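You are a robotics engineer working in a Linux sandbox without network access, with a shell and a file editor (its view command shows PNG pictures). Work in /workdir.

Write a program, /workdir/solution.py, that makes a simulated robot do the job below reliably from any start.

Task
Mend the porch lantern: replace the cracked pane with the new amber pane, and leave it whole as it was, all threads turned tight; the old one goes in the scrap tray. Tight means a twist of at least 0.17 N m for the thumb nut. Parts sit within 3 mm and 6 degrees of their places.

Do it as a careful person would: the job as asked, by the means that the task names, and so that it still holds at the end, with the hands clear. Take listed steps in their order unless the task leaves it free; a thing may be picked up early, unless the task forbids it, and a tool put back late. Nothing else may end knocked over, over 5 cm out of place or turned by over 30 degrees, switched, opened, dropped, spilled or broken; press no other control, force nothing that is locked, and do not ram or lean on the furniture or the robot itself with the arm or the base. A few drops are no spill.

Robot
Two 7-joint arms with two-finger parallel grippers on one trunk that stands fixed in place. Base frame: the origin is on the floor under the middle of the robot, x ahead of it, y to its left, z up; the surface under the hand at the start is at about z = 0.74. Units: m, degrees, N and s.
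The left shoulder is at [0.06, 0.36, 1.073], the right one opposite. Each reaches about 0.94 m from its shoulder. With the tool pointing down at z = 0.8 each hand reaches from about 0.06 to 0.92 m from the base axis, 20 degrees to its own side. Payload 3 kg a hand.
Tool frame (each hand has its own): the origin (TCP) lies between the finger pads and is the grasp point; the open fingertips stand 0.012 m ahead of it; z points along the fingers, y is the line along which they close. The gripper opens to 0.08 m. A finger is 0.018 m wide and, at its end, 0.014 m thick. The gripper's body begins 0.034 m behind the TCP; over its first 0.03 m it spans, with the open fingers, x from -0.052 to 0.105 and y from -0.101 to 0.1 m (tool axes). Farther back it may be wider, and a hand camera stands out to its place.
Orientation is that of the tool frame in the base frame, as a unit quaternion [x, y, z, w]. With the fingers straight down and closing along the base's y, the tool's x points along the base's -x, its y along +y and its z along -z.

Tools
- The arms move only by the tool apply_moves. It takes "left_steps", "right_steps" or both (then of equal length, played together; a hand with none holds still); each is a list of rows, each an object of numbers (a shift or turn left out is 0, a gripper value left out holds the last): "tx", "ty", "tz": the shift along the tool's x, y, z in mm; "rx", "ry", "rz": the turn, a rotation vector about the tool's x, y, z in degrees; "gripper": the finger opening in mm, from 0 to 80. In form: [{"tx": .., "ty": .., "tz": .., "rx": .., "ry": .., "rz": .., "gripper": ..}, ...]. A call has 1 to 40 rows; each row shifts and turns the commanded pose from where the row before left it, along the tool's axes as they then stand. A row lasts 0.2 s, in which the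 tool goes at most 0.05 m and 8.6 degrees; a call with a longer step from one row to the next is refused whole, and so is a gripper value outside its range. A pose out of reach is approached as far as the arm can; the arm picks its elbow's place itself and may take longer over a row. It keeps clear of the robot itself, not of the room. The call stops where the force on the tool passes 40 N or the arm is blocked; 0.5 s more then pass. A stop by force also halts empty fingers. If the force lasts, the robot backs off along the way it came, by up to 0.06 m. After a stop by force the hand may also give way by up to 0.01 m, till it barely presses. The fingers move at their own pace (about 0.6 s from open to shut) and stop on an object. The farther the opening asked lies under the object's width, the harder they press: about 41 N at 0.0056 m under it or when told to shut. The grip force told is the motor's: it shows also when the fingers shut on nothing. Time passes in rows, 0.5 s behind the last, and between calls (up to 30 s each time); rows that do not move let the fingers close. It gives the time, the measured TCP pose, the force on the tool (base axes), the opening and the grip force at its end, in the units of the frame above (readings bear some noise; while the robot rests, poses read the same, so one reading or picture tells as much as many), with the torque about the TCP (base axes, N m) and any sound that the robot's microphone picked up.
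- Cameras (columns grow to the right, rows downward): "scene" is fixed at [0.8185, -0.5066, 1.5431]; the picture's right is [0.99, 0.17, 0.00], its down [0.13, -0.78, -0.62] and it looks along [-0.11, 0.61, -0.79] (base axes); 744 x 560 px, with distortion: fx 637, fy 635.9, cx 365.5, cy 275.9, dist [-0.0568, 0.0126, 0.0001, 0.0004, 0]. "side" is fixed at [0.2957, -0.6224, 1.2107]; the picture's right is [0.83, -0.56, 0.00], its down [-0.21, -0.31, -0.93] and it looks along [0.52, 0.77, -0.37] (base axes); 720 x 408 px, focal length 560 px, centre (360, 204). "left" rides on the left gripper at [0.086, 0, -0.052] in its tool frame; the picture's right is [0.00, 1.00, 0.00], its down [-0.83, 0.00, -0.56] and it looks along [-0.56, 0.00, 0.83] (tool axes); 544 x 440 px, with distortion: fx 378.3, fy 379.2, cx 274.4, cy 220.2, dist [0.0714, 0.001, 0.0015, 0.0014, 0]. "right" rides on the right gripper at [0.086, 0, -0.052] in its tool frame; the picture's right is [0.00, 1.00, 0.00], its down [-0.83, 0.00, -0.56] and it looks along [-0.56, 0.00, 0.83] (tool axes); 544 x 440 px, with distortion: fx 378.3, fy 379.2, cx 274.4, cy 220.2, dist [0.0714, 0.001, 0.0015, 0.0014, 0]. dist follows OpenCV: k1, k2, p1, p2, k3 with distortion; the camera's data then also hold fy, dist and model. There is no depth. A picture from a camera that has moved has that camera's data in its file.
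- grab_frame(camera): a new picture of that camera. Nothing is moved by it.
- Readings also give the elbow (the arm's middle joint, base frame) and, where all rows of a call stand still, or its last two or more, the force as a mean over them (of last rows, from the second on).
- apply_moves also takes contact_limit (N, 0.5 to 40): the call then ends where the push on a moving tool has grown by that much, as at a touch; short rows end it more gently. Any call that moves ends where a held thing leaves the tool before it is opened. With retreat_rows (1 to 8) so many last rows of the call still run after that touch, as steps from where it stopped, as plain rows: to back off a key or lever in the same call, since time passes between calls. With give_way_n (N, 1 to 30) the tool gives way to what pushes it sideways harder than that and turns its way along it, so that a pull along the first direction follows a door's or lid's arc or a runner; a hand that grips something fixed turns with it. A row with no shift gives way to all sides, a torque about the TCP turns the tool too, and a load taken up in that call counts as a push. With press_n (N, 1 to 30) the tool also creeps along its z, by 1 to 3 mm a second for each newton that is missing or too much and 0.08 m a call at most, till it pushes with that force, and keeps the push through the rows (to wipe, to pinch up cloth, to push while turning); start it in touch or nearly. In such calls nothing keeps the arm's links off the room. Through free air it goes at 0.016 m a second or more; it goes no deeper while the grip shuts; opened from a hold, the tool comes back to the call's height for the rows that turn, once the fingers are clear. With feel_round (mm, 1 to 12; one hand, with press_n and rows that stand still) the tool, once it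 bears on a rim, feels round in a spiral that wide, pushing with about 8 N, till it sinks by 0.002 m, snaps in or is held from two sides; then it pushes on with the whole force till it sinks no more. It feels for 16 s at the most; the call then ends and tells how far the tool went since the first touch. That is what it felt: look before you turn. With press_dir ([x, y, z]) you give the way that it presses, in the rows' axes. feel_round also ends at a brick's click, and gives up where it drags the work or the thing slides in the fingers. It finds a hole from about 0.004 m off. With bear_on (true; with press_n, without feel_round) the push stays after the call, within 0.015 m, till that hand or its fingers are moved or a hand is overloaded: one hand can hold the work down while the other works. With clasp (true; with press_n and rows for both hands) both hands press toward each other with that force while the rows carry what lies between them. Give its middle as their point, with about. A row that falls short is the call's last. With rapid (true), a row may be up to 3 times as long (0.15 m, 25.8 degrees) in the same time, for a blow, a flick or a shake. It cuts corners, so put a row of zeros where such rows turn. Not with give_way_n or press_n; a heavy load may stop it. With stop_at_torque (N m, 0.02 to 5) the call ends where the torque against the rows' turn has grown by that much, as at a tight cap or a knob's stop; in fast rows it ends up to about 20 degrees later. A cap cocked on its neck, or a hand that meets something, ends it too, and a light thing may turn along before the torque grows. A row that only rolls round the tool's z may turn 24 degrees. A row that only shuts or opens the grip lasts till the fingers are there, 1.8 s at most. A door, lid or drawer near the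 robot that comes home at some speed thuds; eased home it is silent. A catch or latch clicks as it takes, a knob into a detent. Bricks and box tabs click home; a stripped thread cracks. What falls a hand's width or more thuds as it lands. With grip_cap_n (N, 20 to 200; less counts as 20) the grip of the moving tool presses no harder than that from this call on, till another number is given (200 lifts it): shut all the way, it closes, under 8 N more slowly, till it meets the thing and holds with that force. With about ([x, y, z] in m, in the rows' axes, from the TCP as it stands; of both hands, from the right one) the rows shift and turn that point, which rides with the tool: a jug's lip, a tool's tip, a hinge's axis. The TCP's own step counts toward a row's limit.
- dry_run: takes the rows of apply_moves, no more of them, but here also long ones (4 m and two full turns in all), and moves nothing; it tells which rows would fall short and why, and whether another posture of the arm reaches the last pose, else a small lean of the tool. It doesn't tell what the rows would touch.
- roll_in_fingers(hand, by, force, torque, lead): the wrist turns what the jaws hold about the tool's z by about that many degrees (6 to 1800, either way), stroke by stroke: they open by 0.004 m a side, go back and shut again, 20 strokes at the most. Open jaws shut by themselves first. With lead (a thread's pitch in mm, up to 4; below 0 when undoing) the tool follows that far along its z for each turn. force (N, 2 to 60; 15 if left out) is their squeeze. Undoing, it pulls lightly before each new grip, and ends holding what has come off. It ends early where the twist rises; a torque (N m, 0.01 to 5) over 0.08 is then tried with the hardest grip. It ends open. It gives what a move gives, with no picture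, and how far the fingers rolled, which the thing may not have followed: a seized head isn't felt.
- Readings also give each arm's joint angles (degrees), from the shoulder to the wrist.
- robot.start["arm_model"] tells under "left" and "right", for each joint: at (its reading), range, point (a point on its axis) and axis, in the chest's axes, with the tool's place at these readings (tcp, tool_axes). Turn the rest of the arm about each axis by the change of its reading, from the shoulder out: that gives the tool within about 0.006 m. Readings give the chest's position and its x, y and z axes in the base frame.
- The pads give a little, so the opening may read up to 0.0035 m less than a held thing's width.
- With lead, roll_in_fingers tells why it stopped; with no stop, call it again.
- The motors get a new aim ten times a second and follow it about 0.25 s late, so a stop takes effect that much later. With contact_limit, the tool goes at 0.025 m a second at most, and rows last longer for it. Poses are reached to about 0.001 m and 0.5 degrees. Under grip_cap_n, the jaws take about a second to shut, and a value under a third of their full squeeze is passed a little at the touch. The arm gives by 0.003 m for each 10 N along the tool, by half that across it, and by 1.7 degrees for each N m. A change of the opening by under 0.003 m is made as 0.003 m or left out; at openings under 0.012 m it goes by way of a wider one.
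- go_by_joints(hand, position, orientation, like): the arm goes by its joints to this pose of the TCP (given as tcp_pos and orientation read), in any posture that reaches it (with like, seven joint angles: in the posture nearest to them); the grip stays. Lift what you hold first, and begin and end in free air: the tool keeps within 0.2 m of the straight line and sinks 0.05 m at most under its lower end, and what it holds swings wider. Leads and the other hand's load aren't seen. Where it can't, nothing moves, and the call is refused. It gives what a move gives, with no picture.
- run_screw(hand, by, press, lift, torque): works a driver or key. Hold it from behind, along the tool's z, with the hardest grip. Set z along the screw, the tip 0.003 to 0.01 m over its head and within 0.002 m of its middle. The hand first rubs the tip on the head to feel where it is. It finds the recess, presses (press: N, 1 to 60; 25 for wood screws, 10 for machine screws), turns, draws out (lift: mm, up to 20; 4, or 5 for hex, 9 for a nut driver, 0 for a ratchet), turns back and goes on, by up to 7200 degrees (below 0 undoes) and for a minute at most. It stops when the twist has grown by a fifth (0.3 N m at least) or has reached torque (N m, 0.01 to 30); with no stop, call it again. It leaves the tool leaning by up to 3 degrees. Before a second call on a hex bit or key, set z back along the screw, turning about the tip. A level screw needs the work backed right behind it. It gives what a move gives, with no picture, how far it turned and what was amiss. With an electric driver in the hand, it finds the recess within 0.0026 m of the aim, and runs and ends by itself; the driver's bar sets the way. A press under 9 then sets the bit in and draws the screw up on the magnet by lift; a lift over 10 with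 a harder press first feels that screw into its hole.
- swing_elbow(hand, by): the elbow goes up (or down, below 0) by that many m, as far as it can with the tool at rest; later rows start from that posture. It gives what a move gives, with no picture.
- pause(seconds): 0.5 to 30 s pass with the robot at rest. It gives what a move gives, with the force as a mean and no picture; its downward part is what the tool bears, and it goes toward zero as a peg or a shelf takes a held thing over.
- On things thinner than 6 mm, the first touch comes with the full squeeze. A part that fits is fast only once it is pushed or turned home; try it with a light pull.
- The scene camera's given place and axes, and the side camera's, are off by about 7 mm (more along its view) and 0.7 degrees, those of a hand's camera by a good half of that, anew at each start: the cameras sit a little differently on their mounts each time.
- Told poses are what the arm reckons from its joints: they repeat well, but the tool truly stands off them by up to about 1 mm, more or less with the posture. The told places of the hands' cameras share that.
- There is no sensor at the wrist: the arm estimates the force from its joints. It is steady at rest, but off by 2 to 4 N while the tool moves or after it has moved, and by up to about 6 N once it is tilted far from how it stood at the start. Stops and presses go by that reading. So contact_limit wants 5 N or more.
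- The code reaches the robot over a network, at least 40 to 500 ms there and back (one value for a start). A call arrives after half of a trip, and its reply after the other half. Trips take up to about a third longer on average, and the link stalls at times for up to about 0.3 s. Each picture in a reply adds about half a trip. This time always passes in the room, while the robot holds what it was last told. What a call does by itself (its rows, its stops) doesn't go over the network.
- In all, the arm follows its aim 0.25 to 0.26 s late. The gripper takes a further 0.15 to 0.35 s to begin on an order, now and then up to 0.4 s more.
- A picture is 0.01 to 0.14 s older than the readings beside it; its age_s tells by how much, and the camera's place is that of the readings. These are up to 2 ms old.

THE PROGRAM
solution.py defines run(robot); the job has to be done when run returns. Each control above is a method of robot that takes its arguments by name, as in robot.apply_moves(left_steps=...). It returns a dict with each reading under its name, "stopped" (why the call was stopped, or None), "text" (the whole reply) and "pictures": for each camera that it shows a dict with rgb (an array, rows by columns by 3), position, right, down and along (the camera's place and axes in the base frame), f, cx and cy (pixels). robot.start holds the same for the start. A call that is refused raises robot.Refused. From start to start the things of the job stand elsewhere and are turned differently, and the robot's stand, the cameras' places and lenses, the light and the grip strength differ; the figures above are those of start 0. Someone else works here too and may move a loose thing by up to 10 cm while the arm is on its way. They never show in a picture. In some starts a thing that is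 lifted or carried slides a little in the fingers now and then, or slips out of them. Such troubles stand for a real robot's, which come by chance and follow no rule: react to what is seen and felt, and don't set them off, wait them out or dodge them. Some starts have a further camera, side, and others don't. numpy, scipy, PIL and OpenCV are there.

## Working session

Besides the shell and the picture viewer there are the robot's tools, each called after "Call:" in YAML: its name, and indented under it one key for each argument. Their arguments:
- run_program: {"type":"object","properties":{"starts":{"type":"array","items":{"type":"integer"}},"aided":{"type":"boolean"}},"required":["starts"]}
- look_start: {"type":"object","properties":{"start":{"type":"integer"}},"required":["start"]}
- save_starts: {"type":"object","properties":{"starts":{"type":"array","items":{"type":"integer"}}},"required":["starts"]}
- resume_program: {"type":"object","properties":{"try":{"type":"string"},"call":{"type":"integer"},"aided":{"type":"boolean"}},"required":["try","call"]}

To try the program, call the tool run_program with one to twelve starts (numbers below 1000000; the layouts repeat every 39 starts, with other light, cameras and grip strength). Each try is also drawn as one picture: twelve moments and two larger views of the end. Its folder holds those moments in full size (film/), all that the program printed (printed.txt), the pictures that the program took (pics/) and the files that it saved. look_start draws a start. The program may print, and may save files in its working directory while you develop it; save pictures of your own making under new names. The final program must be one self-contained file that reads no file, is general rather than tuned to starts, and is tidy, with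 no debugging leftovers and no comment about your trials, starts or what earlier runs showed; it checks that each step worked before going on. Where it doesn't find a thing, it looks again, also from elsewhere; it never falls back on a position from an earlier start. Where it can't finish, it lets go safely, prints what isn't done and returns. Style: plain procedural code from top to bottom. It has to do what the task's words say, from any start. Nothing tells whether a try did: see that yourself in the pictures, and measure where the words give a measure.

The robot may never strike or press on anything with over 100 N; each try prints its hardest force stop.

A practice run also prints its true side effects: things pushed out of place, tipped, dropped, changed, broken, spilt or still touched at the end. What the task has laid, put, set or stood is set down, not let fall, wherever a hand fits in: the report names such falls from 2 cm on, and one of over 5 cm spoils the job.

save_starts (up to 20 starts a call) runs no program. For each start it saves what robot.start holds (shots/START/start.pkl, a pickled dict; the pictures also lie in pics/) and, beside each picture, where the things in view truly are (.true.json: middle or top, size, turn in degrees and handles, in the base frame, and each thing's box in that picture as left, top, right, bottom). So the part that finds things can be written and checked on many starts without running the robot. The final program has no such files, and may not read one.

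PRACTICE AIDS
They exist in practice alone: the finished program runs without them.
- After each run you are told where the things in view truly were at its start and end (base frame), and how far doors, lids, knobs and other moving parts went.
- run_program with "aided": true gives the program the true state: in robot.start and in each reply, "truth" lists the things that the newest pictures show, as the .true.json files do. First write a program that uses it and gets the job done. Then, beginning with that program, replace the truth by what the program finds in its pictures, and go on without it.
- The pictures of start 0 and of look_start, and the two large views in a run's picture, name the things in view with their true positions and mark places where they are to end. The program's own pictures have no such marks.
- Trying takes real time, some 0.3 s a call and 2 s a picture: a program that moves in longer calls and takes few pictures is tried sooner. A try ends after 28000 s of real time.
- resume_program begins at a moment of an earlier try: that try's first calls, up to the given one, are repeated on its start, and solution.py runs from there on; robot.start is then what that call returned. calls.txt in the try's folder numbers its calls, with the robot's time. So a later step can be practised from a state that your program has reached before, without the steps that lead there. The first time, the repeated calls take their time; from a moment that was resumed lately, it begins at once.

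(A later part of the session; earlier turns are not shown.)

```bash
cd /workdir; cat dev/e7.py; echo -----; cat dev/e8.py; echo ----; cat dev/e5.py; cat dev/pk.py dev/tile.py summ.py
```

```text
def nut(tag):
    r=S['robot'].grab_frame(camera='left'); q=S['r']; p,R=pose('left')
    n=min(truth(r,'thumb nut'),key=lambda t:np.linalg.norm(t['centre']-p)); ro=truth(r,'lantern roof')[0]
    yaw=np.degrees(np.arctan2(-R[1,0],-R[0,0])); cy=np.degrees(np.arctan2(-CMD['left'][1][1,0],-CMD['left'][1][0,0]))
    print(f"{tag} cmd {cy:.1f} lag {yaw-cy:.1f} nut {n['yaw']-ro['yaw']:.0f} roof {ro['yaw']:.0f} Tz {q['left_ft_torque'][2]} Fz {q['left_wrist_force'][2]} w {q['left_gripper_width']}")
def run(robot):
    init(robot)
    h='left'
    move('right',[0.5,-0.35,1.15],down(0))
    move(h,[0.678,0.045,0.99],down(0),grip=50)
    move(h,[0.678,0.045,0.916],step=0.02)
    grip(h,0); shift(h,[0,0,0.007],step=0.004); shift(h,[-0.2,0,0],step=0.02); shift(h,[0,0,-0.0075],step=0.004)
    grip(h,50); shift(h,[0,0,0.06])
    r=robot.grab_frame(camera=h)
    n=np.array(sorted(t['centre'] for t in truth(r,'thumb nut'))[0])
    move(h,[n[0],n[1],0.96],down(-90),grip=34)
    move(h,[n[0],n[1],0.8995],step=0.02)
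    grip(h,0); shift(h,[0,0,-0.008],step=0.003); nut('pressed')
    for i in range(8): spin(h,3); nut('undo')
    spin(h,66,rate=8); nut('undone')
    spin(h,-60,rate=8); nut('back')
    for i in range(22): spin(h,-3); nut('do')
    spin(h,100,rate=8); nut('undone')
    r=spin(h,-140,rate=4,stop_at_torque=0.25); print(r['stopped']); nut('torque stop')
-----
def nut(tag):
    r=S['robot'].grab_frame(camera='left'); q=S['r']; p,R=pose('left')
    n=min(truth(r,'thumb nut'),key=lambda t:np.linalg.norm(t['centre']-p)); ro=truth(r,'lantern roof')[0]
    yaw=np.degrees(np.arctan2(-R[1,0],-R[0,0])); cy=np.degrees(np.arctan2(-CMD['left'][1][1,0],-CMD['left'][1][0,0]))
    print(f"{tag} cmd {cy:.1f} lag {yaw-cy:.1f} nut {n['yaw']-ro['yaw']:.0f} roof {ro['yaw']:.0f} Tz {q['left_ft_torque'][2]} Fz {q['left_wrist_force'][2]} w {q['left_gripper_width']}")
def run(robot):
    init(robot)
    h='left'
    move('right',[0.5,-0.35,1.15],down(0))
    move(h,[0.678,0.045,0.99],down(0),grip=50)
    move(h,[0.678,0.045,0.916],step=0.02)
    grip(h,0); shift(h,[0,0,0.007],step=0.004); shift(h,[-0.2,0,0],step=0.02); st(h,'carry'); shift(h,[0,0,-0.0075],step=0.004)
    grip(h,50); st(h,'free'); shift(h,[0,0,0.06])
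    def tonut(yaw):
        r=robot.grab_frame(camera=h)
        n=np.array(sorted(t['centre'] for t in truth(r,'thumb nut'))[0])
        move(h,[n[0],n[1],0.93],down(yaw),grip=34)
        move(h,[n[0],n[1],0.9],step=0.02)
    def loosen():
        grip(h,0); shift(h,[0,0,-0.009],step=0.005); spin(h,90,rate=8); nut('loosened'); shift(h,[0,0,0.009],step=0.005); grip(h,34)
    tonut(-105); loosen()
    for lim in (0.15,0.25,0.35,0.5):
        tonut(-15); grip(h,0); shift(h,[0,0,-0.010],step=0.005); nut('pressed')
        r=spin(h,-120,rate=3,stop_at_torque=lim); nut('lim %s'%lim); grip(h,34); shift(h,[0,0,0.02])
    for tq in (0.12,0.17,0.25):
        tonut(-105); loosen(); tonut(-45)
        r=note(robot.roll_in_fingers(hand=h,by=200,lead=1.0,torque=tq)); CMD[h]=pose(h)
        print([l for l in r['text'].split('\n') if not l.startswith(('left','right','chest','clock'))]); nut('roll %s'%tq); shift(h,[0,0,0.02])
    tonut(-90); grip(h,0); st(h,'gripped')
    for F in (0,0.008):
        shift(h,[0,0,-F],step=0.005)
        for d in (1,-1,1,-1):
            shift(h,[-d*0.012*0.707,d*0.012*0.707,0],step=0.003); st(h,'drag')
----
def rx(a): return Rot.from_euler('x',a,degrees=True).as_matrix()
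def run(robot):
    init(robot)
    move('left',[0.432,0.046,1.0]); move('left',[0.5,0.3,1.05],down(0))
    h='right'
    move(h,[0.431,0.045,0.95],down(91),grip=24); snap(h,'old0')
    move(h,[0.431,0.045,0.866],step=0.02,tag='at pane')
    grip(h,0); st(h,'gripped'); snap(h,'old1')
    shift(h,[0,0,0.145],step=0.01,tag='out'); snap(h,'old2'); tr('scene','cracked pane','lantern frame')
    T=np.array([0.708,-0.19,0.744]); th=37
    move(h,[0.6,-0.19,1.0],down(90))
    d=np.array([np.cos(np.radians(th)),0,-np.sin(np.radians(th))])
    R=np.column_stack([[0,-1,0],np.cross(d,[0,-1,0]),d])
    foot=T+[0.064,0,0.002]
    move(h,foot-0.108*d+[0,0,0.06],R,tag='over'); snap(h,'old3')
    move(h,foot-0.108*d+[0,0,0.002],step=0.01,tag='low'); tr('scene','cracked pane','scrap tray')
    for w in (15,30,45,60,80):
        grip(h,w); st(h,'open'); tr('side','cracked pane','scrap tray')
    snap(h,'old4')
    for i in range(5):
        shift(h,[-0.005,0,0.002]); st(h,'back'); tr('side','cracked pane','scrap tray')
    shift(h,[-0.03,0,0.08]); snap(h,'old5')
    move(h,[0.5,-0.35,1.1],down(0))
    h='left'
    R=down(-22)@rx(-3)
    c=np.array([0.634,0.169,0.807]); up=-R[:,2]; print('up',up)
    move(h,[0.62,0.169,0.98],down(-22),grip=30); snap(h,'new0')
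    move(h,c+up*0.10,R); snap(h,'new1')
    move(h,c+up*0.0485,R,step=0.02); grip(h,0); st(h,'gripped'); snap(h,'new2')
    shift(h,up*0.04,step=0.01,tag='lift'); snap(h,'new3'); tr('scene','amber pane','pane stand')
    shift(h,[0,0,0.12])
    move(h,[0.431,0.045,1.01],down(-89),tag='over'); snap(h,'new4')
    move(h,[0.431,0.045,0.99],step=0.01,tag='over'); snap(h,'new5'); tr('scene','amber pane')
    move(h,[0.431,0.045,0.97],contact_limit=6,tag='in'); snap(h,'new6')
    move(h,[0.431,0.045,0.86],contact_limit=8,tag='in'); snap(h,'new7'); tr('scene','amber pane','lantern frame')
import sys,cv2,numpy as np,pickle
out=sys.argv[1]; n=int(sys.argv[2]); sc=float(sys.argv[3]); ims=[]
for f in sys.argv[4:]:
    d=pickle.load(open(f,'rb')); im=list(d['pictures'].values())[0]['rgb'][:,:,::-1]
    im=cv2.resize(im,(int(544*sc),int(440*sc)),interpolation=cv2.INTER_CUBIC if sc>1 else cv2.INTER_AREA)
    cv2.putText(im,f.split('/')[-1][:-4],(5,18),0,0.55,(0,255,255),1); ims.append(im)
while len(ims)%n: ims.append(ims[0]*0)
cv2.imwrite(out,np.vstack([np.hstack(ims[i:i+n]) for i in range(0,len(ims),n)]))
import sys,cv2,numpy as np
out=sys.argv[1]; n=int(sys.argv[2]); sc=float(sys.argv[3]); ims=[]
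for f in sys.argv[4:]:
    im=cv2.imread(f); im=cv2.resize(im,(int(544*sc),int(440*sc)),interpolation=cv2.INTER_CUBIC if sc>1 else cv2.INTER_AREA)
    cv2.putText(im,f.split('/')[-1][:-4],(5,18),0,0.55,(0,255,255),1); ims.append(im)
while len(ims)%n: ims.append(ims[0]*0)
cv2.imwrite(out,np.vstack([np.hstack(ims[i:i+n]) for i in range(0,len(ims),n)]))
import json,glob,pickle,numpy as np
seen=set()
for s in range(39):
    th={}
    for f in glob.glob(f'shots/{s}/pics/*.true.json'):
        for t in json.load(open(f))['things']:
            if 'centre' in t: th[(t['name'],tuple(t['centre']))]=t
    o=f'{s:2d} '
    for nm in ('lantern roof','cracked pane','amber pane','scrap tray','lantern leaflet','pine blank'):
        for k,t in th.items():
            if k[0]==nm and (nm!='amber pane' or t['tilt']>0):
                o+=f"{nm.split()[-1][:4]} {t['centre'][0]:.3f},{t['centre'][1]:.3f},{t['yaw']:.0f} | "
    print(o)
    for k,t in th.items():
        if k[0] not in seen: seen.add(k[0]); print('      NEW',t)
```

View /workdir/start0/pics/000_scene.png

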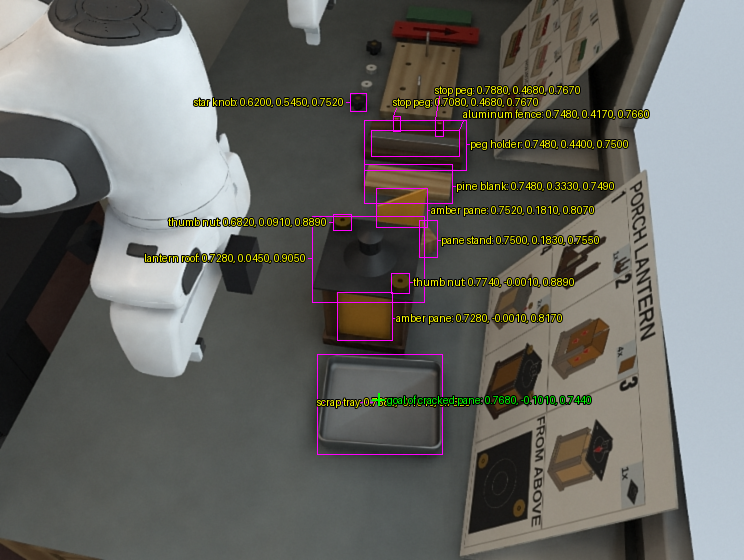

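```bash
cd /workdir; python dev/pk.py v/a.png 3 1.0 runs/007_start1/{roof0,roof1,roof2,open0,open1,open2}.pkl; python dev/pk.py v/b.png 4 0.8 runs/008_start1/{old0,old1,old2,old3,new0,new1,new2,new3,new4,new5,new6,new7}.pkl
```

```text
(no output)
```

View /workdir/v/a.png

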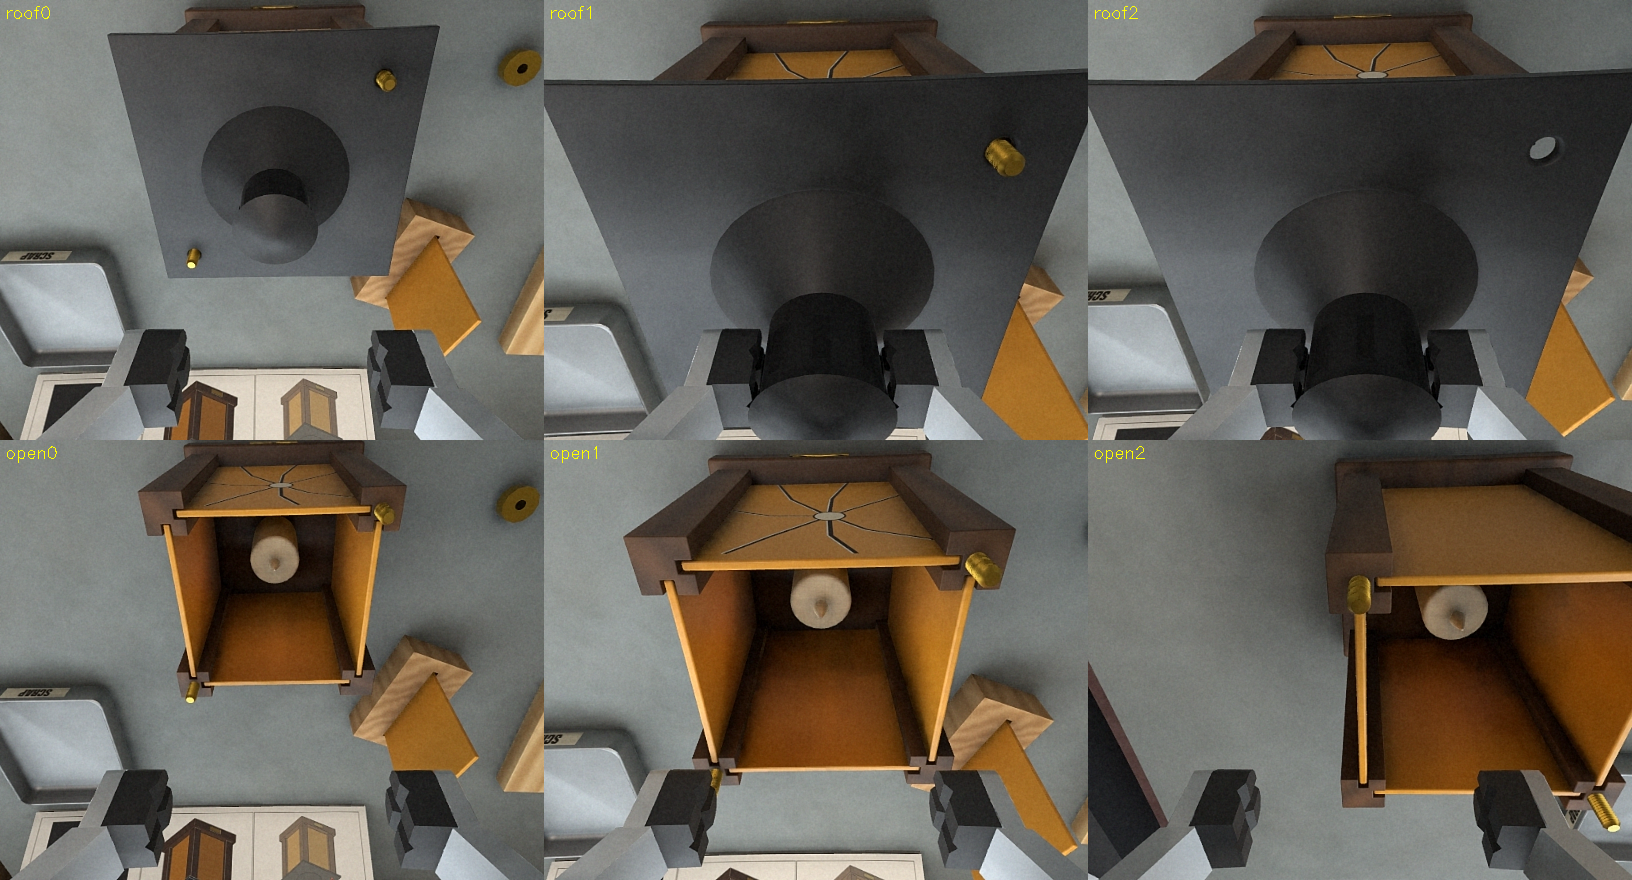

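View /workdir/v/b.png

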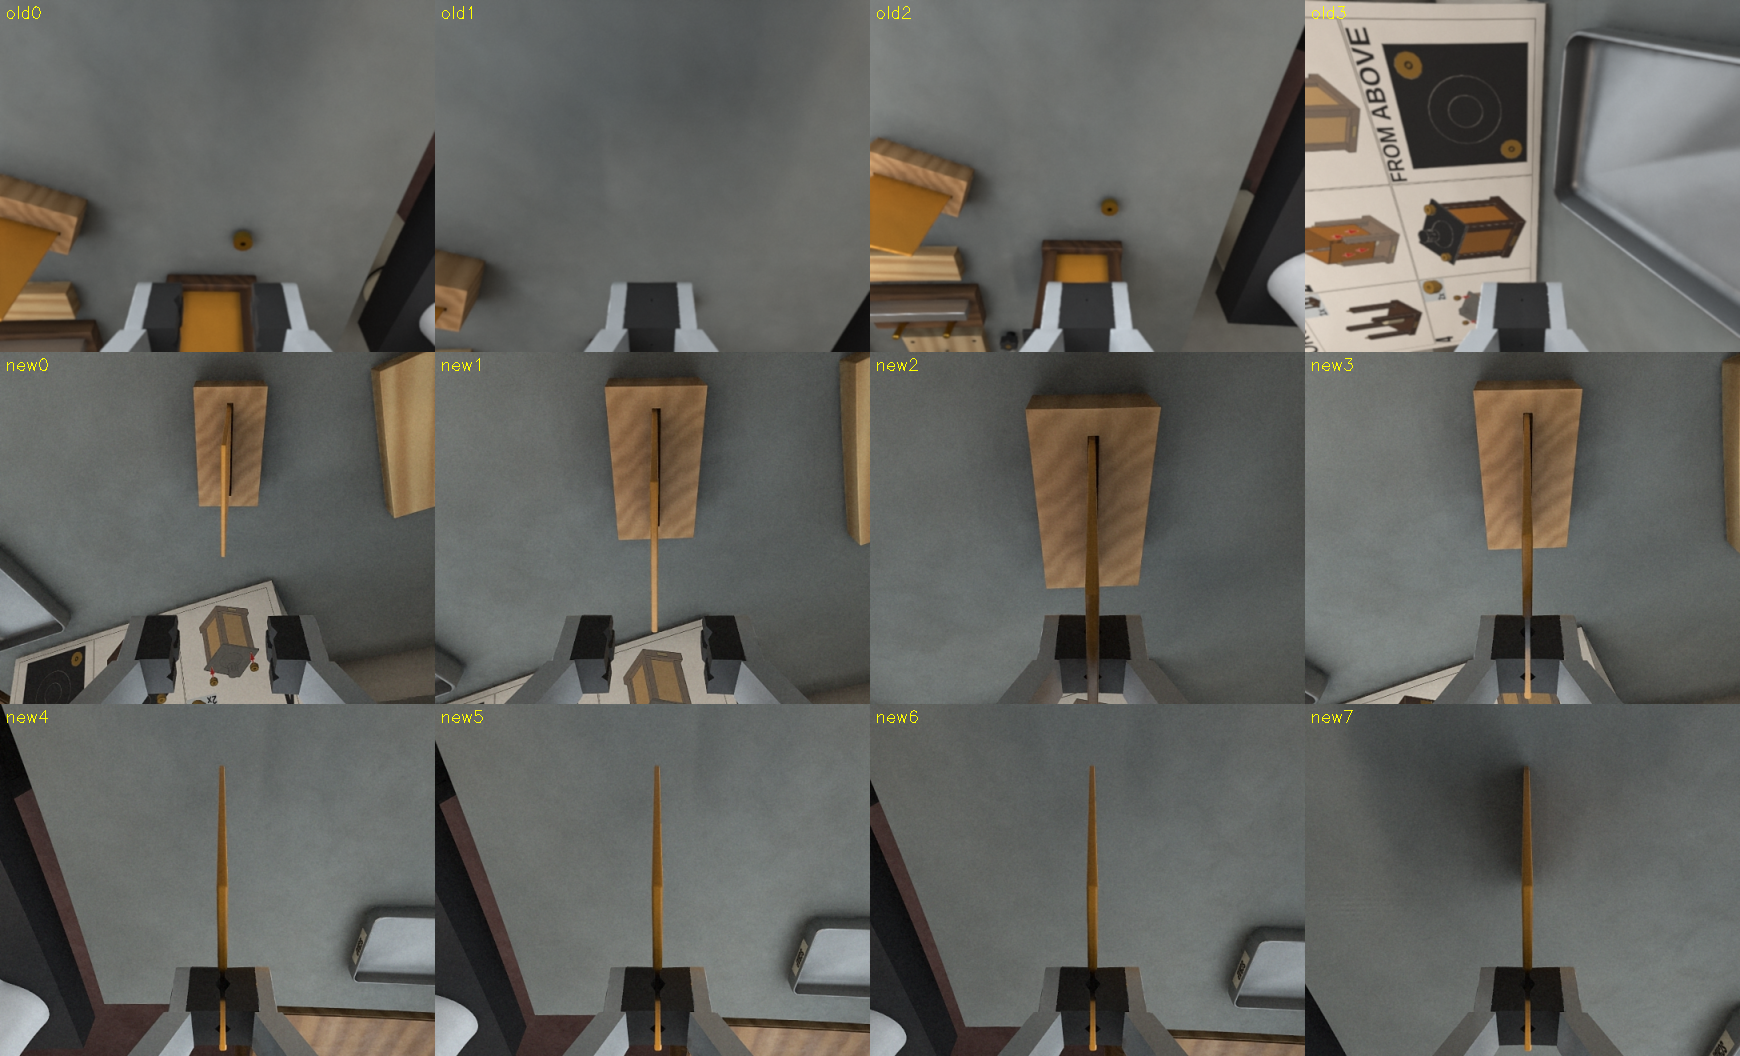

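```bash
cd /workdir; python summ.py | cut -c1-220; ls shots/1/pics; python - <<'E'
import json
print(json.dumps(json.load(open('/workdir/shots/1/pics/000_left.true.json')))[:2500])
E
```

```text
 0 roof 0.728,0.045,-90 | pane 0.682,0.045,-90 | pane 0.752,0.181,36 | tray 0.768,-0.101,95 | blan 0.748,0.333,0 | 
      NEW {'name': 'amber pane', 'centre': [0.752, 0.181, 0.807], 'size': [0.083, 0.003, 0.119], 'yaw': 36.0, 'tilt': 3, 'foot_top_z': [0.748, 0.867], 'box': [71, 182, 178, 305]}
      NEW {'name': 'lantern roof', 'centre': [0.728, 0.045, 0.905], 'size': [0.128, 0.128, 0.054], 'yaw': -90.0, 'tilt': 0, 'foot_top_z': [0.878, 0.932], 'box': [-3, 245, 39, 324]}
      NEW {'name': 'thumb nut', 'centre': [0.682, 0.091, 0.889], 'size': [0.024, 0.024, 0.014], 'yaw': -90.0, 'tilt': 0, 'foot_top_z': [0.882, 0.896]}
      NEW {'name': 'cracked pane', 'centre': [0.682, 0.045, 0.817], 'size': [0.083, 0.003, 0.119], 'yaw': -90.0, 'tilt': 0, 'foot_top_z': [0.758, 0.877], 'box': [-2, 145, 19, 160]}
      NEW {'name': 'aluminum fence', 'centre': [0.748, 0.417, 0.766], 'size': [0.16, 0.02, 0.035], 'yaw': 0.0, 'tilt': 0, 'foot_top_z': [0.749, 0.784], 'box': [351, 133, 396, 274]}
      NEW {'name': 'pine blank', 'centre': [0.748, 0.333, 0.749], 'size': [0.15, 0.056, 0.019], 'yaw': 0.0, 'tilt': 0, 'foot_top_z': [0.74, 0.759], 'box': [263, 131, 320, 257]}
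      NEW {'name': 'stop peg', 'centre': [0.708, 0.468, 0.767], 'size': [0.012, 0.012, 0.04], 'yaw': -90.0, 'tilt': 0, 'foot_top_z': [0.747, 0.787], 'box': [417, 163, 440, 188]}
      NEW {'name': 'scrap tray', 'centre': [0.768, -0.101, 0.752], 'size': [0.13, 0.16, 0.025], 'yaw': 95.0, 'tilt': 0, 'foot_top_z': [0.74, 0.765]}
      NEW {'name': 'pane stand', 'centre': [0.75, 0.183, 0.755], 'size': [0.11, 0.06, 0.03], 'yaw': 36.0, 'tilt': 0, 'foot_top_z': [0.74, 0.77], 'box': [88, 145, 210, 255]}
      NEW {'name': 'peg holder', 'centre': [0.748, 0.44, 0.75], 'size': [0.094, 0.18, 0.02], 'yaw': -90.0, 'tilt': 0, 'foot_top_z': [0.74, 0.76], 'box': [336, 114, 457, 268]}
      NEW {'name': 'star knob', 'centre': [0.62, 0.545, 0.752], 'size': [0.036, 0.032, 0.024], 'yaw': 90.0, 'tilt': 0, 'foot_top_z': [0.74, 0.764], 'box': [512, 52, 555, 97]}
 1 roof 0.678,0.045,-90 | pane 0.632,0.045,-90 | pane 0.634,0.169,-22 | tray 0.708,-0.190,-90 | blan 0.698,0.333,0 | 
 2 roof 0.778,-0.055,-90 | pane 0.732,-0.055,-90 | pane 0.672,0.105,5 | tray 0.808,-0.290,-90 | 
 3 roof 0.678,0.045,-90 | pane 0.632,0.045,-90 | pane 0.722,0.175,35 | tray 0.708,-0.190,-90 | blan 0.698,0.333,0 | 
      NEW {'name': 'lantern frame', 'centre': [0.678, 0.045, 0.815], 'size': [0.12, 0.12, 0.151], 'yaw': -90.0, 'tilt': 0, 'foot_top_z': [0.74, 0.891], 'box': [13, 177, 192, 328]}
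 4 roof 0.728,0.045,-90 | pane 0.682,0.045,-90 | pane 0.705,0.167,18 | blan 0.748,0.333,0 | 
 5 roof 0.678,0.045,-90 | pane 0.632,0.045,-90 | pane 0.755,0.154,2 | tray 0.708,-0.190,-90 | 
 6 roof 0.778,0.095,-90 | pane 0.732,0.095,-90 | pane 0.831,0.262,2 | tray 0.808,-0.140,-90 | blan 0.798,0.383,0 | 
 7 roof 0.678,0.045,-90 | pane 0.632,0.045,-90 | pane 0.766,0.242,3 | tray 0.708,-0.190,-90 | leaf 0.917,-0.053,-86 | blan 0.698,0.333,0 | 
      NEW {'name': 'lantern leaflet', 'centre': [0.917, -0.053, 0.873], 'size': [0.42, 0.193, 0.265], 'yaw': -86.0, 'tilt': 0, 'foot_top_z': [0.74, 1.005], 'box': [-8, 267, 199, 451]}
 8 roof 0.678,-0.005,-90 | pane 0.632,-0.005,-90 | pane 0.652,0.191,-16 | tray 0.708,-0.240,-90 | blan 0.698,0.283,0 | 
 9 roof 0.678,0.045,-90 | pane 0.632,0.045,-90 | pane 0.727,0.180,26 | tray 0.708,-0.190,-90 | blan 0.698,0.333,0 | 
10 roof 0.778,0.095,-90 | pane 0.732,0.095,-90 | pane 0.828,0.260,1 | tray 0.808,-0.140,-90 | 
11 roof 0.678,0.045,-90 | pane 0.632,0.045,-90 | pane 0.801,0.171,-28 | blan 0.698,0.333,0 | 
12 roof 0.728,-0.055,-90 | pane 0.682,-0.055,-90 | pane 0.712,0.105,-2 | tray 0.758,-0.290,-90 | blan 0.748,0.233,0 | 
13 roof 0.728,0.045,-90 | pane 0.682,0.045,-90 | pane 0.676,0.179,-28 | tray 0.758,-0.190,-90 | 
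14 roof 0.678,0.045,-90 | pane 0.632,0.045,-90 | pane 0.754,0.196,10 | tray 0.708,-0.190,-90 | blan 0.698,0.333,0 | 
15 roof 0.678,0.045,-90 | pane 0.632,0.045,-90 | pane 0.677,0.212,-2 | tray 0.708,-0.190,-90 | blan 0.698,0.333,0 | 
16 roof 0.678,0.045,-90 | pane 0.632,0.045,-90 | pane 0.594,0.219,4 | tray 0.708,-0.190,-90 | blan 0.698,0.333,0 | 
17 roof 0.678,0.145,-90 | pane 0.632,0.145,-90 | pane 0.793,0.333,-4 | blan 0.698,0.433,0 | 
18 roof 0.678,0.095,-90 | pane 0.632,0.095,-90 | pane 0.775,0.282,-29 | tray 0.708,-0.140,-90 | leaf 0.924,-0.072,-92 | 
19 roof 0.678,0.145,-90 | pane 0.632,0.145,-90 | pane 0.695,0.287,-14 | tray 0.708,-0.090,-90 | 
20 roof 0.678,-0.005,-90 | pane 0.632,-0.005,-90 | pane 0.594,0.190,7 | tray 0.708,-0.240,-90 | blan 0.698,0.283,0 | 
21 roof 0.728,0.095,-90 | pane 0.682,0.095,-90 | pane 0.781,0.274,23 | blan 0.748,0.383,0 | 
22 roof 0.678,0.095,-90 | pane 0.632,0.095,-90 | pane 0.663,0.271,-32 | blan 0.698,0.383,0 | 
23 roof 0.678,-0.005,-90 | pane 0.632,-0.005,-90 | pane 0.725,0.192,-15 | tray 0.708,-0.240,-90 | blan 0.698,0.283,0 | 
24 roof 0.678,-0.055,-90 | pane 0.632,-0.055,-90 | pane 0.793,0.115,23 | blan 0.698,0.233,0 | 
25 roof 0.678,0.045,-90 | pane 0.632,0.045,-90 | pane 0.587,0.176,33 | tray 0.708,-0.190,-90 | blan 0.698,0.333,0 | 
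26 roof 0.678,-0.005,-90 | pane 0.632,-0.005,-90 | pane 0.711,0.171,23 | tray 0.708,-0.240,-90 | blan 0.698,0.283,0 | 
27 roof 0.728,-0.055,-90 | pane 0.682,-0.055,-90 | pane 0.710,0.124,-14 | blan 0.748,0.233,0 | 
28 roof 0.678,0.095,-90 | pane 0.632,0.095,-90 | pane 0.606,0.276,-26 | tray 0.708,-0.140,-90 | blan 0.698,0.383,0 | 
29 roof 0.728,0.095,-90 | pane 0.682,0.095,-90 | pane 0.689,0.236,6 | tray 0.758,-0.140,-90 | blan 0.748,0.383,0 | 
30 roof 0.728,0.095,-90 | pane 0.682,0.095,-90 | pane 0.785,0.245,36 | tray 0.758,-0.140,-90 | blan 0.748,0.383,0 | 
31 roof 0.728,0.045,-90 | pane 0.682,0.045,-90 | pane 0.627,0.170,-24 | tray 0.758,-0.190,-90 | 
32 roof 0.678,0.145,-90 | pane 0.632,0.145,-90 | pane 0.699,0.286,-31 | tray 0.708,-0.090,-90 | leaf 0.933,0.001,-87 | 
33 roof 0.678,-0.005,-90 | pane 0.632,-0.005,-90 | pane 0.801,0.109,5 | blan 0.698,0.283,0 | 
34 roof 0.678,0.045,-90 | pane 0.632,0.045,-90 | pane 0.766,0.199,-31 | tray 0.708,-0.190,-90 | leaf 0.925,-0.112,-88 | blan 0.698,0.333,0 | 
35 roof 0.678,0.045,-90 | pane 0.632,0.045,-90 | pane 0.809,0.222,13 | tray 0.708,-0.190,-90 | blan 0.698,0.333,0 | 
36 roof 0.728,-0.005,-90 | pane 0.682,-0.005,-90 | pane 0.731,0.168,5 | blan 0.748,0.283,0 | 
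37 roof 0.678,0.045,-90 | pane 0.632,0.045,-90 | pane 0.728,0.198,19 | blan 0.698,0.333,0 | 
38 roof 0.728,-0.005,-90 | pane 0.682,-0.005,-90 | pane 0.832,0.153,16 | tray 0.758,-0.240,-90 | blan 0.748,0.283,0 | 
000_left.json
000_left.png
000_left.true.json
000_right.json
000_right.png
000_right.true.json
000_scene.json
000_scene.png
000_scene.true.json
000_side.json
000_side.png
000_side.true.json
{"time_s": 0.0, "things": [{"name": "amber pane", "centre": [0.634, 0.169, 0.807], "size": [0.083, 0.003, 0.119], "yaw": -22.0, "tilt": 3, "foot_top_z": [0.748, 0.867], "box": [94, 54, 153, 162]}, {"name": "amber pane", "centre": [0.678, -0.001, 0.817], "size": [0.083, 0.003, 0.119], "yaw": 0.0, "tilt": 0, "foot_top_z": [0.758, 0.877]}, {"name": "amber pane", "centre": [0.724, 0.045, 0.817], "size": [0.083, 0.003, 0.119], "yaw": 90.0, "tilt": 0, "foot_top_z": [0.758, 0.877]}, {"name": "amber pane", "centre": [0.678, 0.091, 0.817], "size": [0.083, 0.003, 0.119], "yaw": -180.0, "tilt": 0, "foot_top_z": [0.758, 0.877], "box": [32, 99, 95, 195]}, {"name": "lantern roof", "centre": [0.678, 0.045, 0.905], "size": [0.128, 0.128, 0.054], "yaw": -90.0, "tilt": 0, "foot_top_z": [0.878, 0.932], "box": [-3, 104, 72, 232]}, {"name": "thumb nut", "centre": [0.632, 0.091, 0.889], "size": [0.024, 0.024, 0.014], "yaw": -90.0, "tilt": 0, "foot_top_z": [0.882, 0.896], "box": [-3, 116, 19, 147]}, {"name": "thumb nut", "centre": [0.724, -0.001, 0.889], "size": [0.024, 0.024, 0.014], "yaw": -90.0, "tilt": 0, "foot_top_z": [0.882, 0.896]}, {"name": "cracked pane", "centre": [0.632, 0.045, 0.817], "size": [0.083, 0.003, 0.119], "yaw": -90.0, "tilt": 0, "foot_top_z": [0.758, 0.877], "box": [-3, 84, 48, 105]}, {"name": "scrap tray", "top": [0.708, -0.19, 0.744], "size": [0.124, 0.154], "yaw": -90.0}, {"name":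 "aluminum fence", "centre": [0.698, 0.417, 0.766], "size": [0.16, 0.02, 0.035], "yaw": 0.0, "tilt": 0, "foot_top_z": [0.749, 0.784], "box": [340, 75, 377, 208]}, {"name": "pine blank", "centre": [0.698, 0.333, 0.749], "size": [0.15, 0.056, 0.019], "yaw": 0.0, "tilt": 0, "foot_top_z": [0.74, 0.759], "box": [262, 76, 312, 195]}, {"name": "stop peg", "centre": [0.658, 0.468, 0.767], "size": [0.012, 0.012, 0.04], "yaw": -90.0, "tilt": 0, "foot_top_z": [0.747, 0.787], "box": [396, 104, 414, 123]}, {"name": "pane stand", "centre": [0.635, 0.172, 0.755], "size": [0.11, 0.06, 0.03], "yaw": -22.0, "tilt": 0, "foot_top_z": [0.74, 0.77], "box": [114, 25, 186, 147]}, {"name": "peg holder", "centre": [0.698, 0.44, 0.75], "size": [0.094, 0.18, 0.02], "yaw": -90.0, "tilt": 0, "foot_top_z": [0.74, 0.76], "box": [327, 59, 430, 205]}, {"name": "stop peg", "centre": [0.738, 0.468, 0.767], "size": [0.012, 0.012, 0.04], "yaw": -90.0, "tilt": 0, "foot_top_z": [0.747, 0.787], "box": [384, 167, 401, 186]}, {"name": "scrap tray", "centre": [0.708, -0.19, 0.752], "size": [0.13, 0.16, 0.025], "yaw": -90
```

```bash
cd /workdir; python - <<'E'
import pickle
d=pickle.load(open('runs/008_start1/new2.pkl','rb'))
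for k,v in d.items():
    if k=='pictures':
        for c,p in v.items(): print(c,{a:b for a,b in p.items() if a!='rgb'})
    elif k!='truth': print(k,repr(v)[:600])
print(d['truth'][:3])
E
cat runs/008_start1/printed.txt | tail -30; ls runs/008_start1; tail -5 runs/011_start5/calls.txt
```

```text
stopped None
text 'taken'
clock 377.2
left_tcp_pos [0.6331, 0.1665, 0.8547]
left_orientation [0.191, 0.981, 0.029, 0.004]
left_wrist_force [-2.1, -0.6, -0.5]
left_mean force [-2.09, -0.63, -0.36]
left_ft_torque [0.04, -0.17, 0.12]
left_gripper_width 0.0026
left_grasp_force 37.6
left_joint angles [33.5, 28.1, -14.6, 115.3, 5.7, 37.7, -6.0]
left_elbow [0.254, 0.2559, 1.3139]
right_tcp_pos [0.5051, -0.3465, 1.1524]
right_orientation [0.003, 1.0, -0.002, -0.003]
right_wrist_force [0.4, 0.1, -2.4]
right_mean force [0.49, 0.03, -2.48]
right_ft_torque [0.16, 0.06, -0.03]
right_gripper_width 0.0799
right_grasp_force 0.1
right_joint angles [121.3, 34.2, -130.6, 126.7, 25.5, 78.6, -19.9]
right_elbow [0.044, -0.214, 1.365]
left joints allow a turn about the tool's z of [240.0, -160.0]
chest position [0.0001, 0.0, 1.073]
chest axes [[1.0, 0.0, 0.0], [0.0, 1.0, 0.0], [0.0, 0.0, 1.0]]
stops so far '2, the hardest at 55 N'
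left {'position': array([0.5514, 0.196 , 0.9078]), 'right': array([0.3764, 0.9247, 0.0582]), 'down': array([ 0.756 , -0.3428,  0.5576]), 'along': array([ 0.5355, -0.166 , -0.8281]), 'f': 378.3, 'cx': 274.4, 'cy': 220.2, 'fy': 379.2, 'dist': array([0.0714, 0.001 , 0.0015, 0.0014, 0.    ]), 'model': 'radial', 'age_s': 0.028}
taken ''
[{'name': 'amber pane', 'centre': [0.634, 0.169, 0.807], 'size': [0.083, 0.003, 0.119], 'yaw': -22.0, 'tilt': 3, 'foot_top_z': [0.748, 0.867]}, {'name': 'amber pane', 'centre': [0.434, 0.302, 0.817], 'size': [0.083, 0.003, 0.119], 'yaw': 0.0, 'tilt': 0, 'foot_top_z': [0.758, 0.877]}, {'name': 'amber pane', 'centre': [0.48, 0.349, 0.817], 'size': [0.083, 0.003, 0.119], 'yaw': 90.0, 'tilt': 0, 'foot_top_z': [0.758, 0.877]}]
    tray[0.708, -0.19, 0.752]y-90t0
open t348.0 p[0.6851, -0.1902, 0.8635] d[-0.6 -0.2 50.5] yaw 90.0 F[0.7, 2.1, 0.1] Tz-0.37 w0.03 g0.0 j7 -45.6
    tray[0.708, -0.19, 0.752]y-90t0
open t350.0 p[0.6851, -0.1902, 0.8635] d[-0.6 -0.2 50.5] yaw 90.0 F[0.7, 2.0, 0.0] Tz-0.37 w0.0449 g0.0 j7 -45.6
    tray[0.708, -0.19, 0.752]y-90t0
open t351.9 p[0.6851, -0.1902, 0.8635] d[-0.6 -0.2 50.5] yaw 90.0 F[0.8, 2.0, -0.1] Tz-0.36 w0.0601 g0.0 j7 -45.6
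    tray[0.708, -0.19, 0.752]y-90t0
open t353.9 p[0.6851, -0.1902, 0.8635] d[-0.6 -0.2 50.5] yaw 90.0 F[0.8, 2.0, 0.0] Tz-0.36 w0.0799 g0.0 j7 -45.6
    tray[0.708, -0.19, 0.752]y-90t0
back t356.0 p[0.6805, -0.1895, 0.8656] d[-0.2  0.5 50.6] yaw 90.1 F[2.1, 1.3, -0.7] Tz-0.26 w0.0799 g0.0 j7 -50.5
    tray[0.708, -0.19, 0.752]y-90t0
back t357.7 p[0.6749, -0.1896, 0.8699] d[-0.8  0.4 52.9] yaw 89.5 F[2.7, 1.5, 1.0] Tz-0.15 w0.0799 g0.1 j7 -55.0
    tray[0.708, -0.19, 0.752]y-90t0
back t359.3 p[0.675, -0.1895, 0.8699] d[ 4.3  0.5 50.9] yaw 89.5 F[2.7, 1.4, 0.8] Tz-0.14 w0.0799 g0.0 j7 -55.0
    tray[0.708, -0.19, 0.752]y-90t0
back t360.8 p[0.6705, -0.1901, 0.8719] d[ 4.8 -0.1 50.9] yaw 89.3 F[2.4, 0.6, -1.3] Tz-0.13 w0.0799 g0.0 j7 -49.7
    tray[0.708, -0.19, 0.752]y-90t0
back t362.5 p[0.6657, -0.1889, 0.8748] d[ 5.   1.1 51.8] yaw 89.5 F[1.0, 0.4, -0.5] Tz-0.17 w0.0799 g0.1 j7 -46.3
    tray[0.708, -0.19, 0.752]y-90t0
up [-0.01960539 -0.04852505  0.99862953]
gripped t377.2 p[0.6331, 0.1665, 0.8547] d[ 0.1 -0.1 -0.7] yaw -22.0 F[-2.1, -0.6, -0.5] Tz0.12 w0.0026 g37.6 j7 -6.0
lift t379.5 p[0.6327, 0.1642, 0.8946] d[ 0.4 -0.5 -0.8] yaw -22.0 F[-0.9, 1.7, -4.1] Tz0.06 w0.0017 g37.7 j7 -4.9
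    pane[0.633, 0.168, 0.827]y-22t3 pane[0.434, 0.302, 0.817]y0t0 pane[0.48, 0.349, 0.817]y90t0 stand[0.635, 0.172, 0.755]y-22t0
over t385.0 p[0.4309, 0.0447, 1.0097] d[-0.1 -0.3 -0.3] yaw -89.0 F[-1.0, 0.6, -2.0] Tz0.05 w0.0017 g38.2 j7 -48.1
over t386.8 p[0.431, 0.0449, 0.9895] d[-0.  -0.1 -0.5] yaw -88.9 F[-1.4, -1.1, 0.2] Tz0.05 w0.0017 g37.6 j7 -48.1
    pane[0.431, 0.046, 0.921]y-89t1 pane[0.434, 0.302, 0.817]y0t0 pane[0.48, 0.349, 0.817]y90t0
in t389.5 p[0.4313, 0.0447, 0.9695] d[ 0.3 -0.3 -0.5] yaw -88.9 F[-0.7, 0.1, -1.2] Tz0.19 w0.0017 g38.0 j7 -48.2
STOPPED stopped in row 3 (left hand): the force on the tool changed by as much as was asked; the commanded pose now lies on the row's line, as far along as th
in t395.3 p[0.4311, 0.0449, 0.8682] d[0. 0. 0.] yaw -88.9 F[-0.2, -0.3, -1.1] Tz0.03 w0.0017 g37.8 j7 -48.6
    pane[0.431, 0.046, 0.8]y-89t1 pane[0.434, 0.302, 0.817]y0t0 pane[0.48, 0.349, 0.817]y90t0 frame[0.434, 0.348, 0.815]y-90t0
calls.txt
film
film.png
new0.pkl
new1.pkl
new2.pkl
new3.pkl
new4.pkl
new5.pkl
new6.pkl
new7.pkl
old0.pkl
old1.pkl
old2.pkl
old3.pkl
old4.pkl
old5.pkl
pics
printed.txt
solution.py
113 190.9 s apply_moves
114 192.3 s apply_moves
115 193.7 s apply_moves
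116 195.2 s apply_moves
117 196.6 s apply_moves
```

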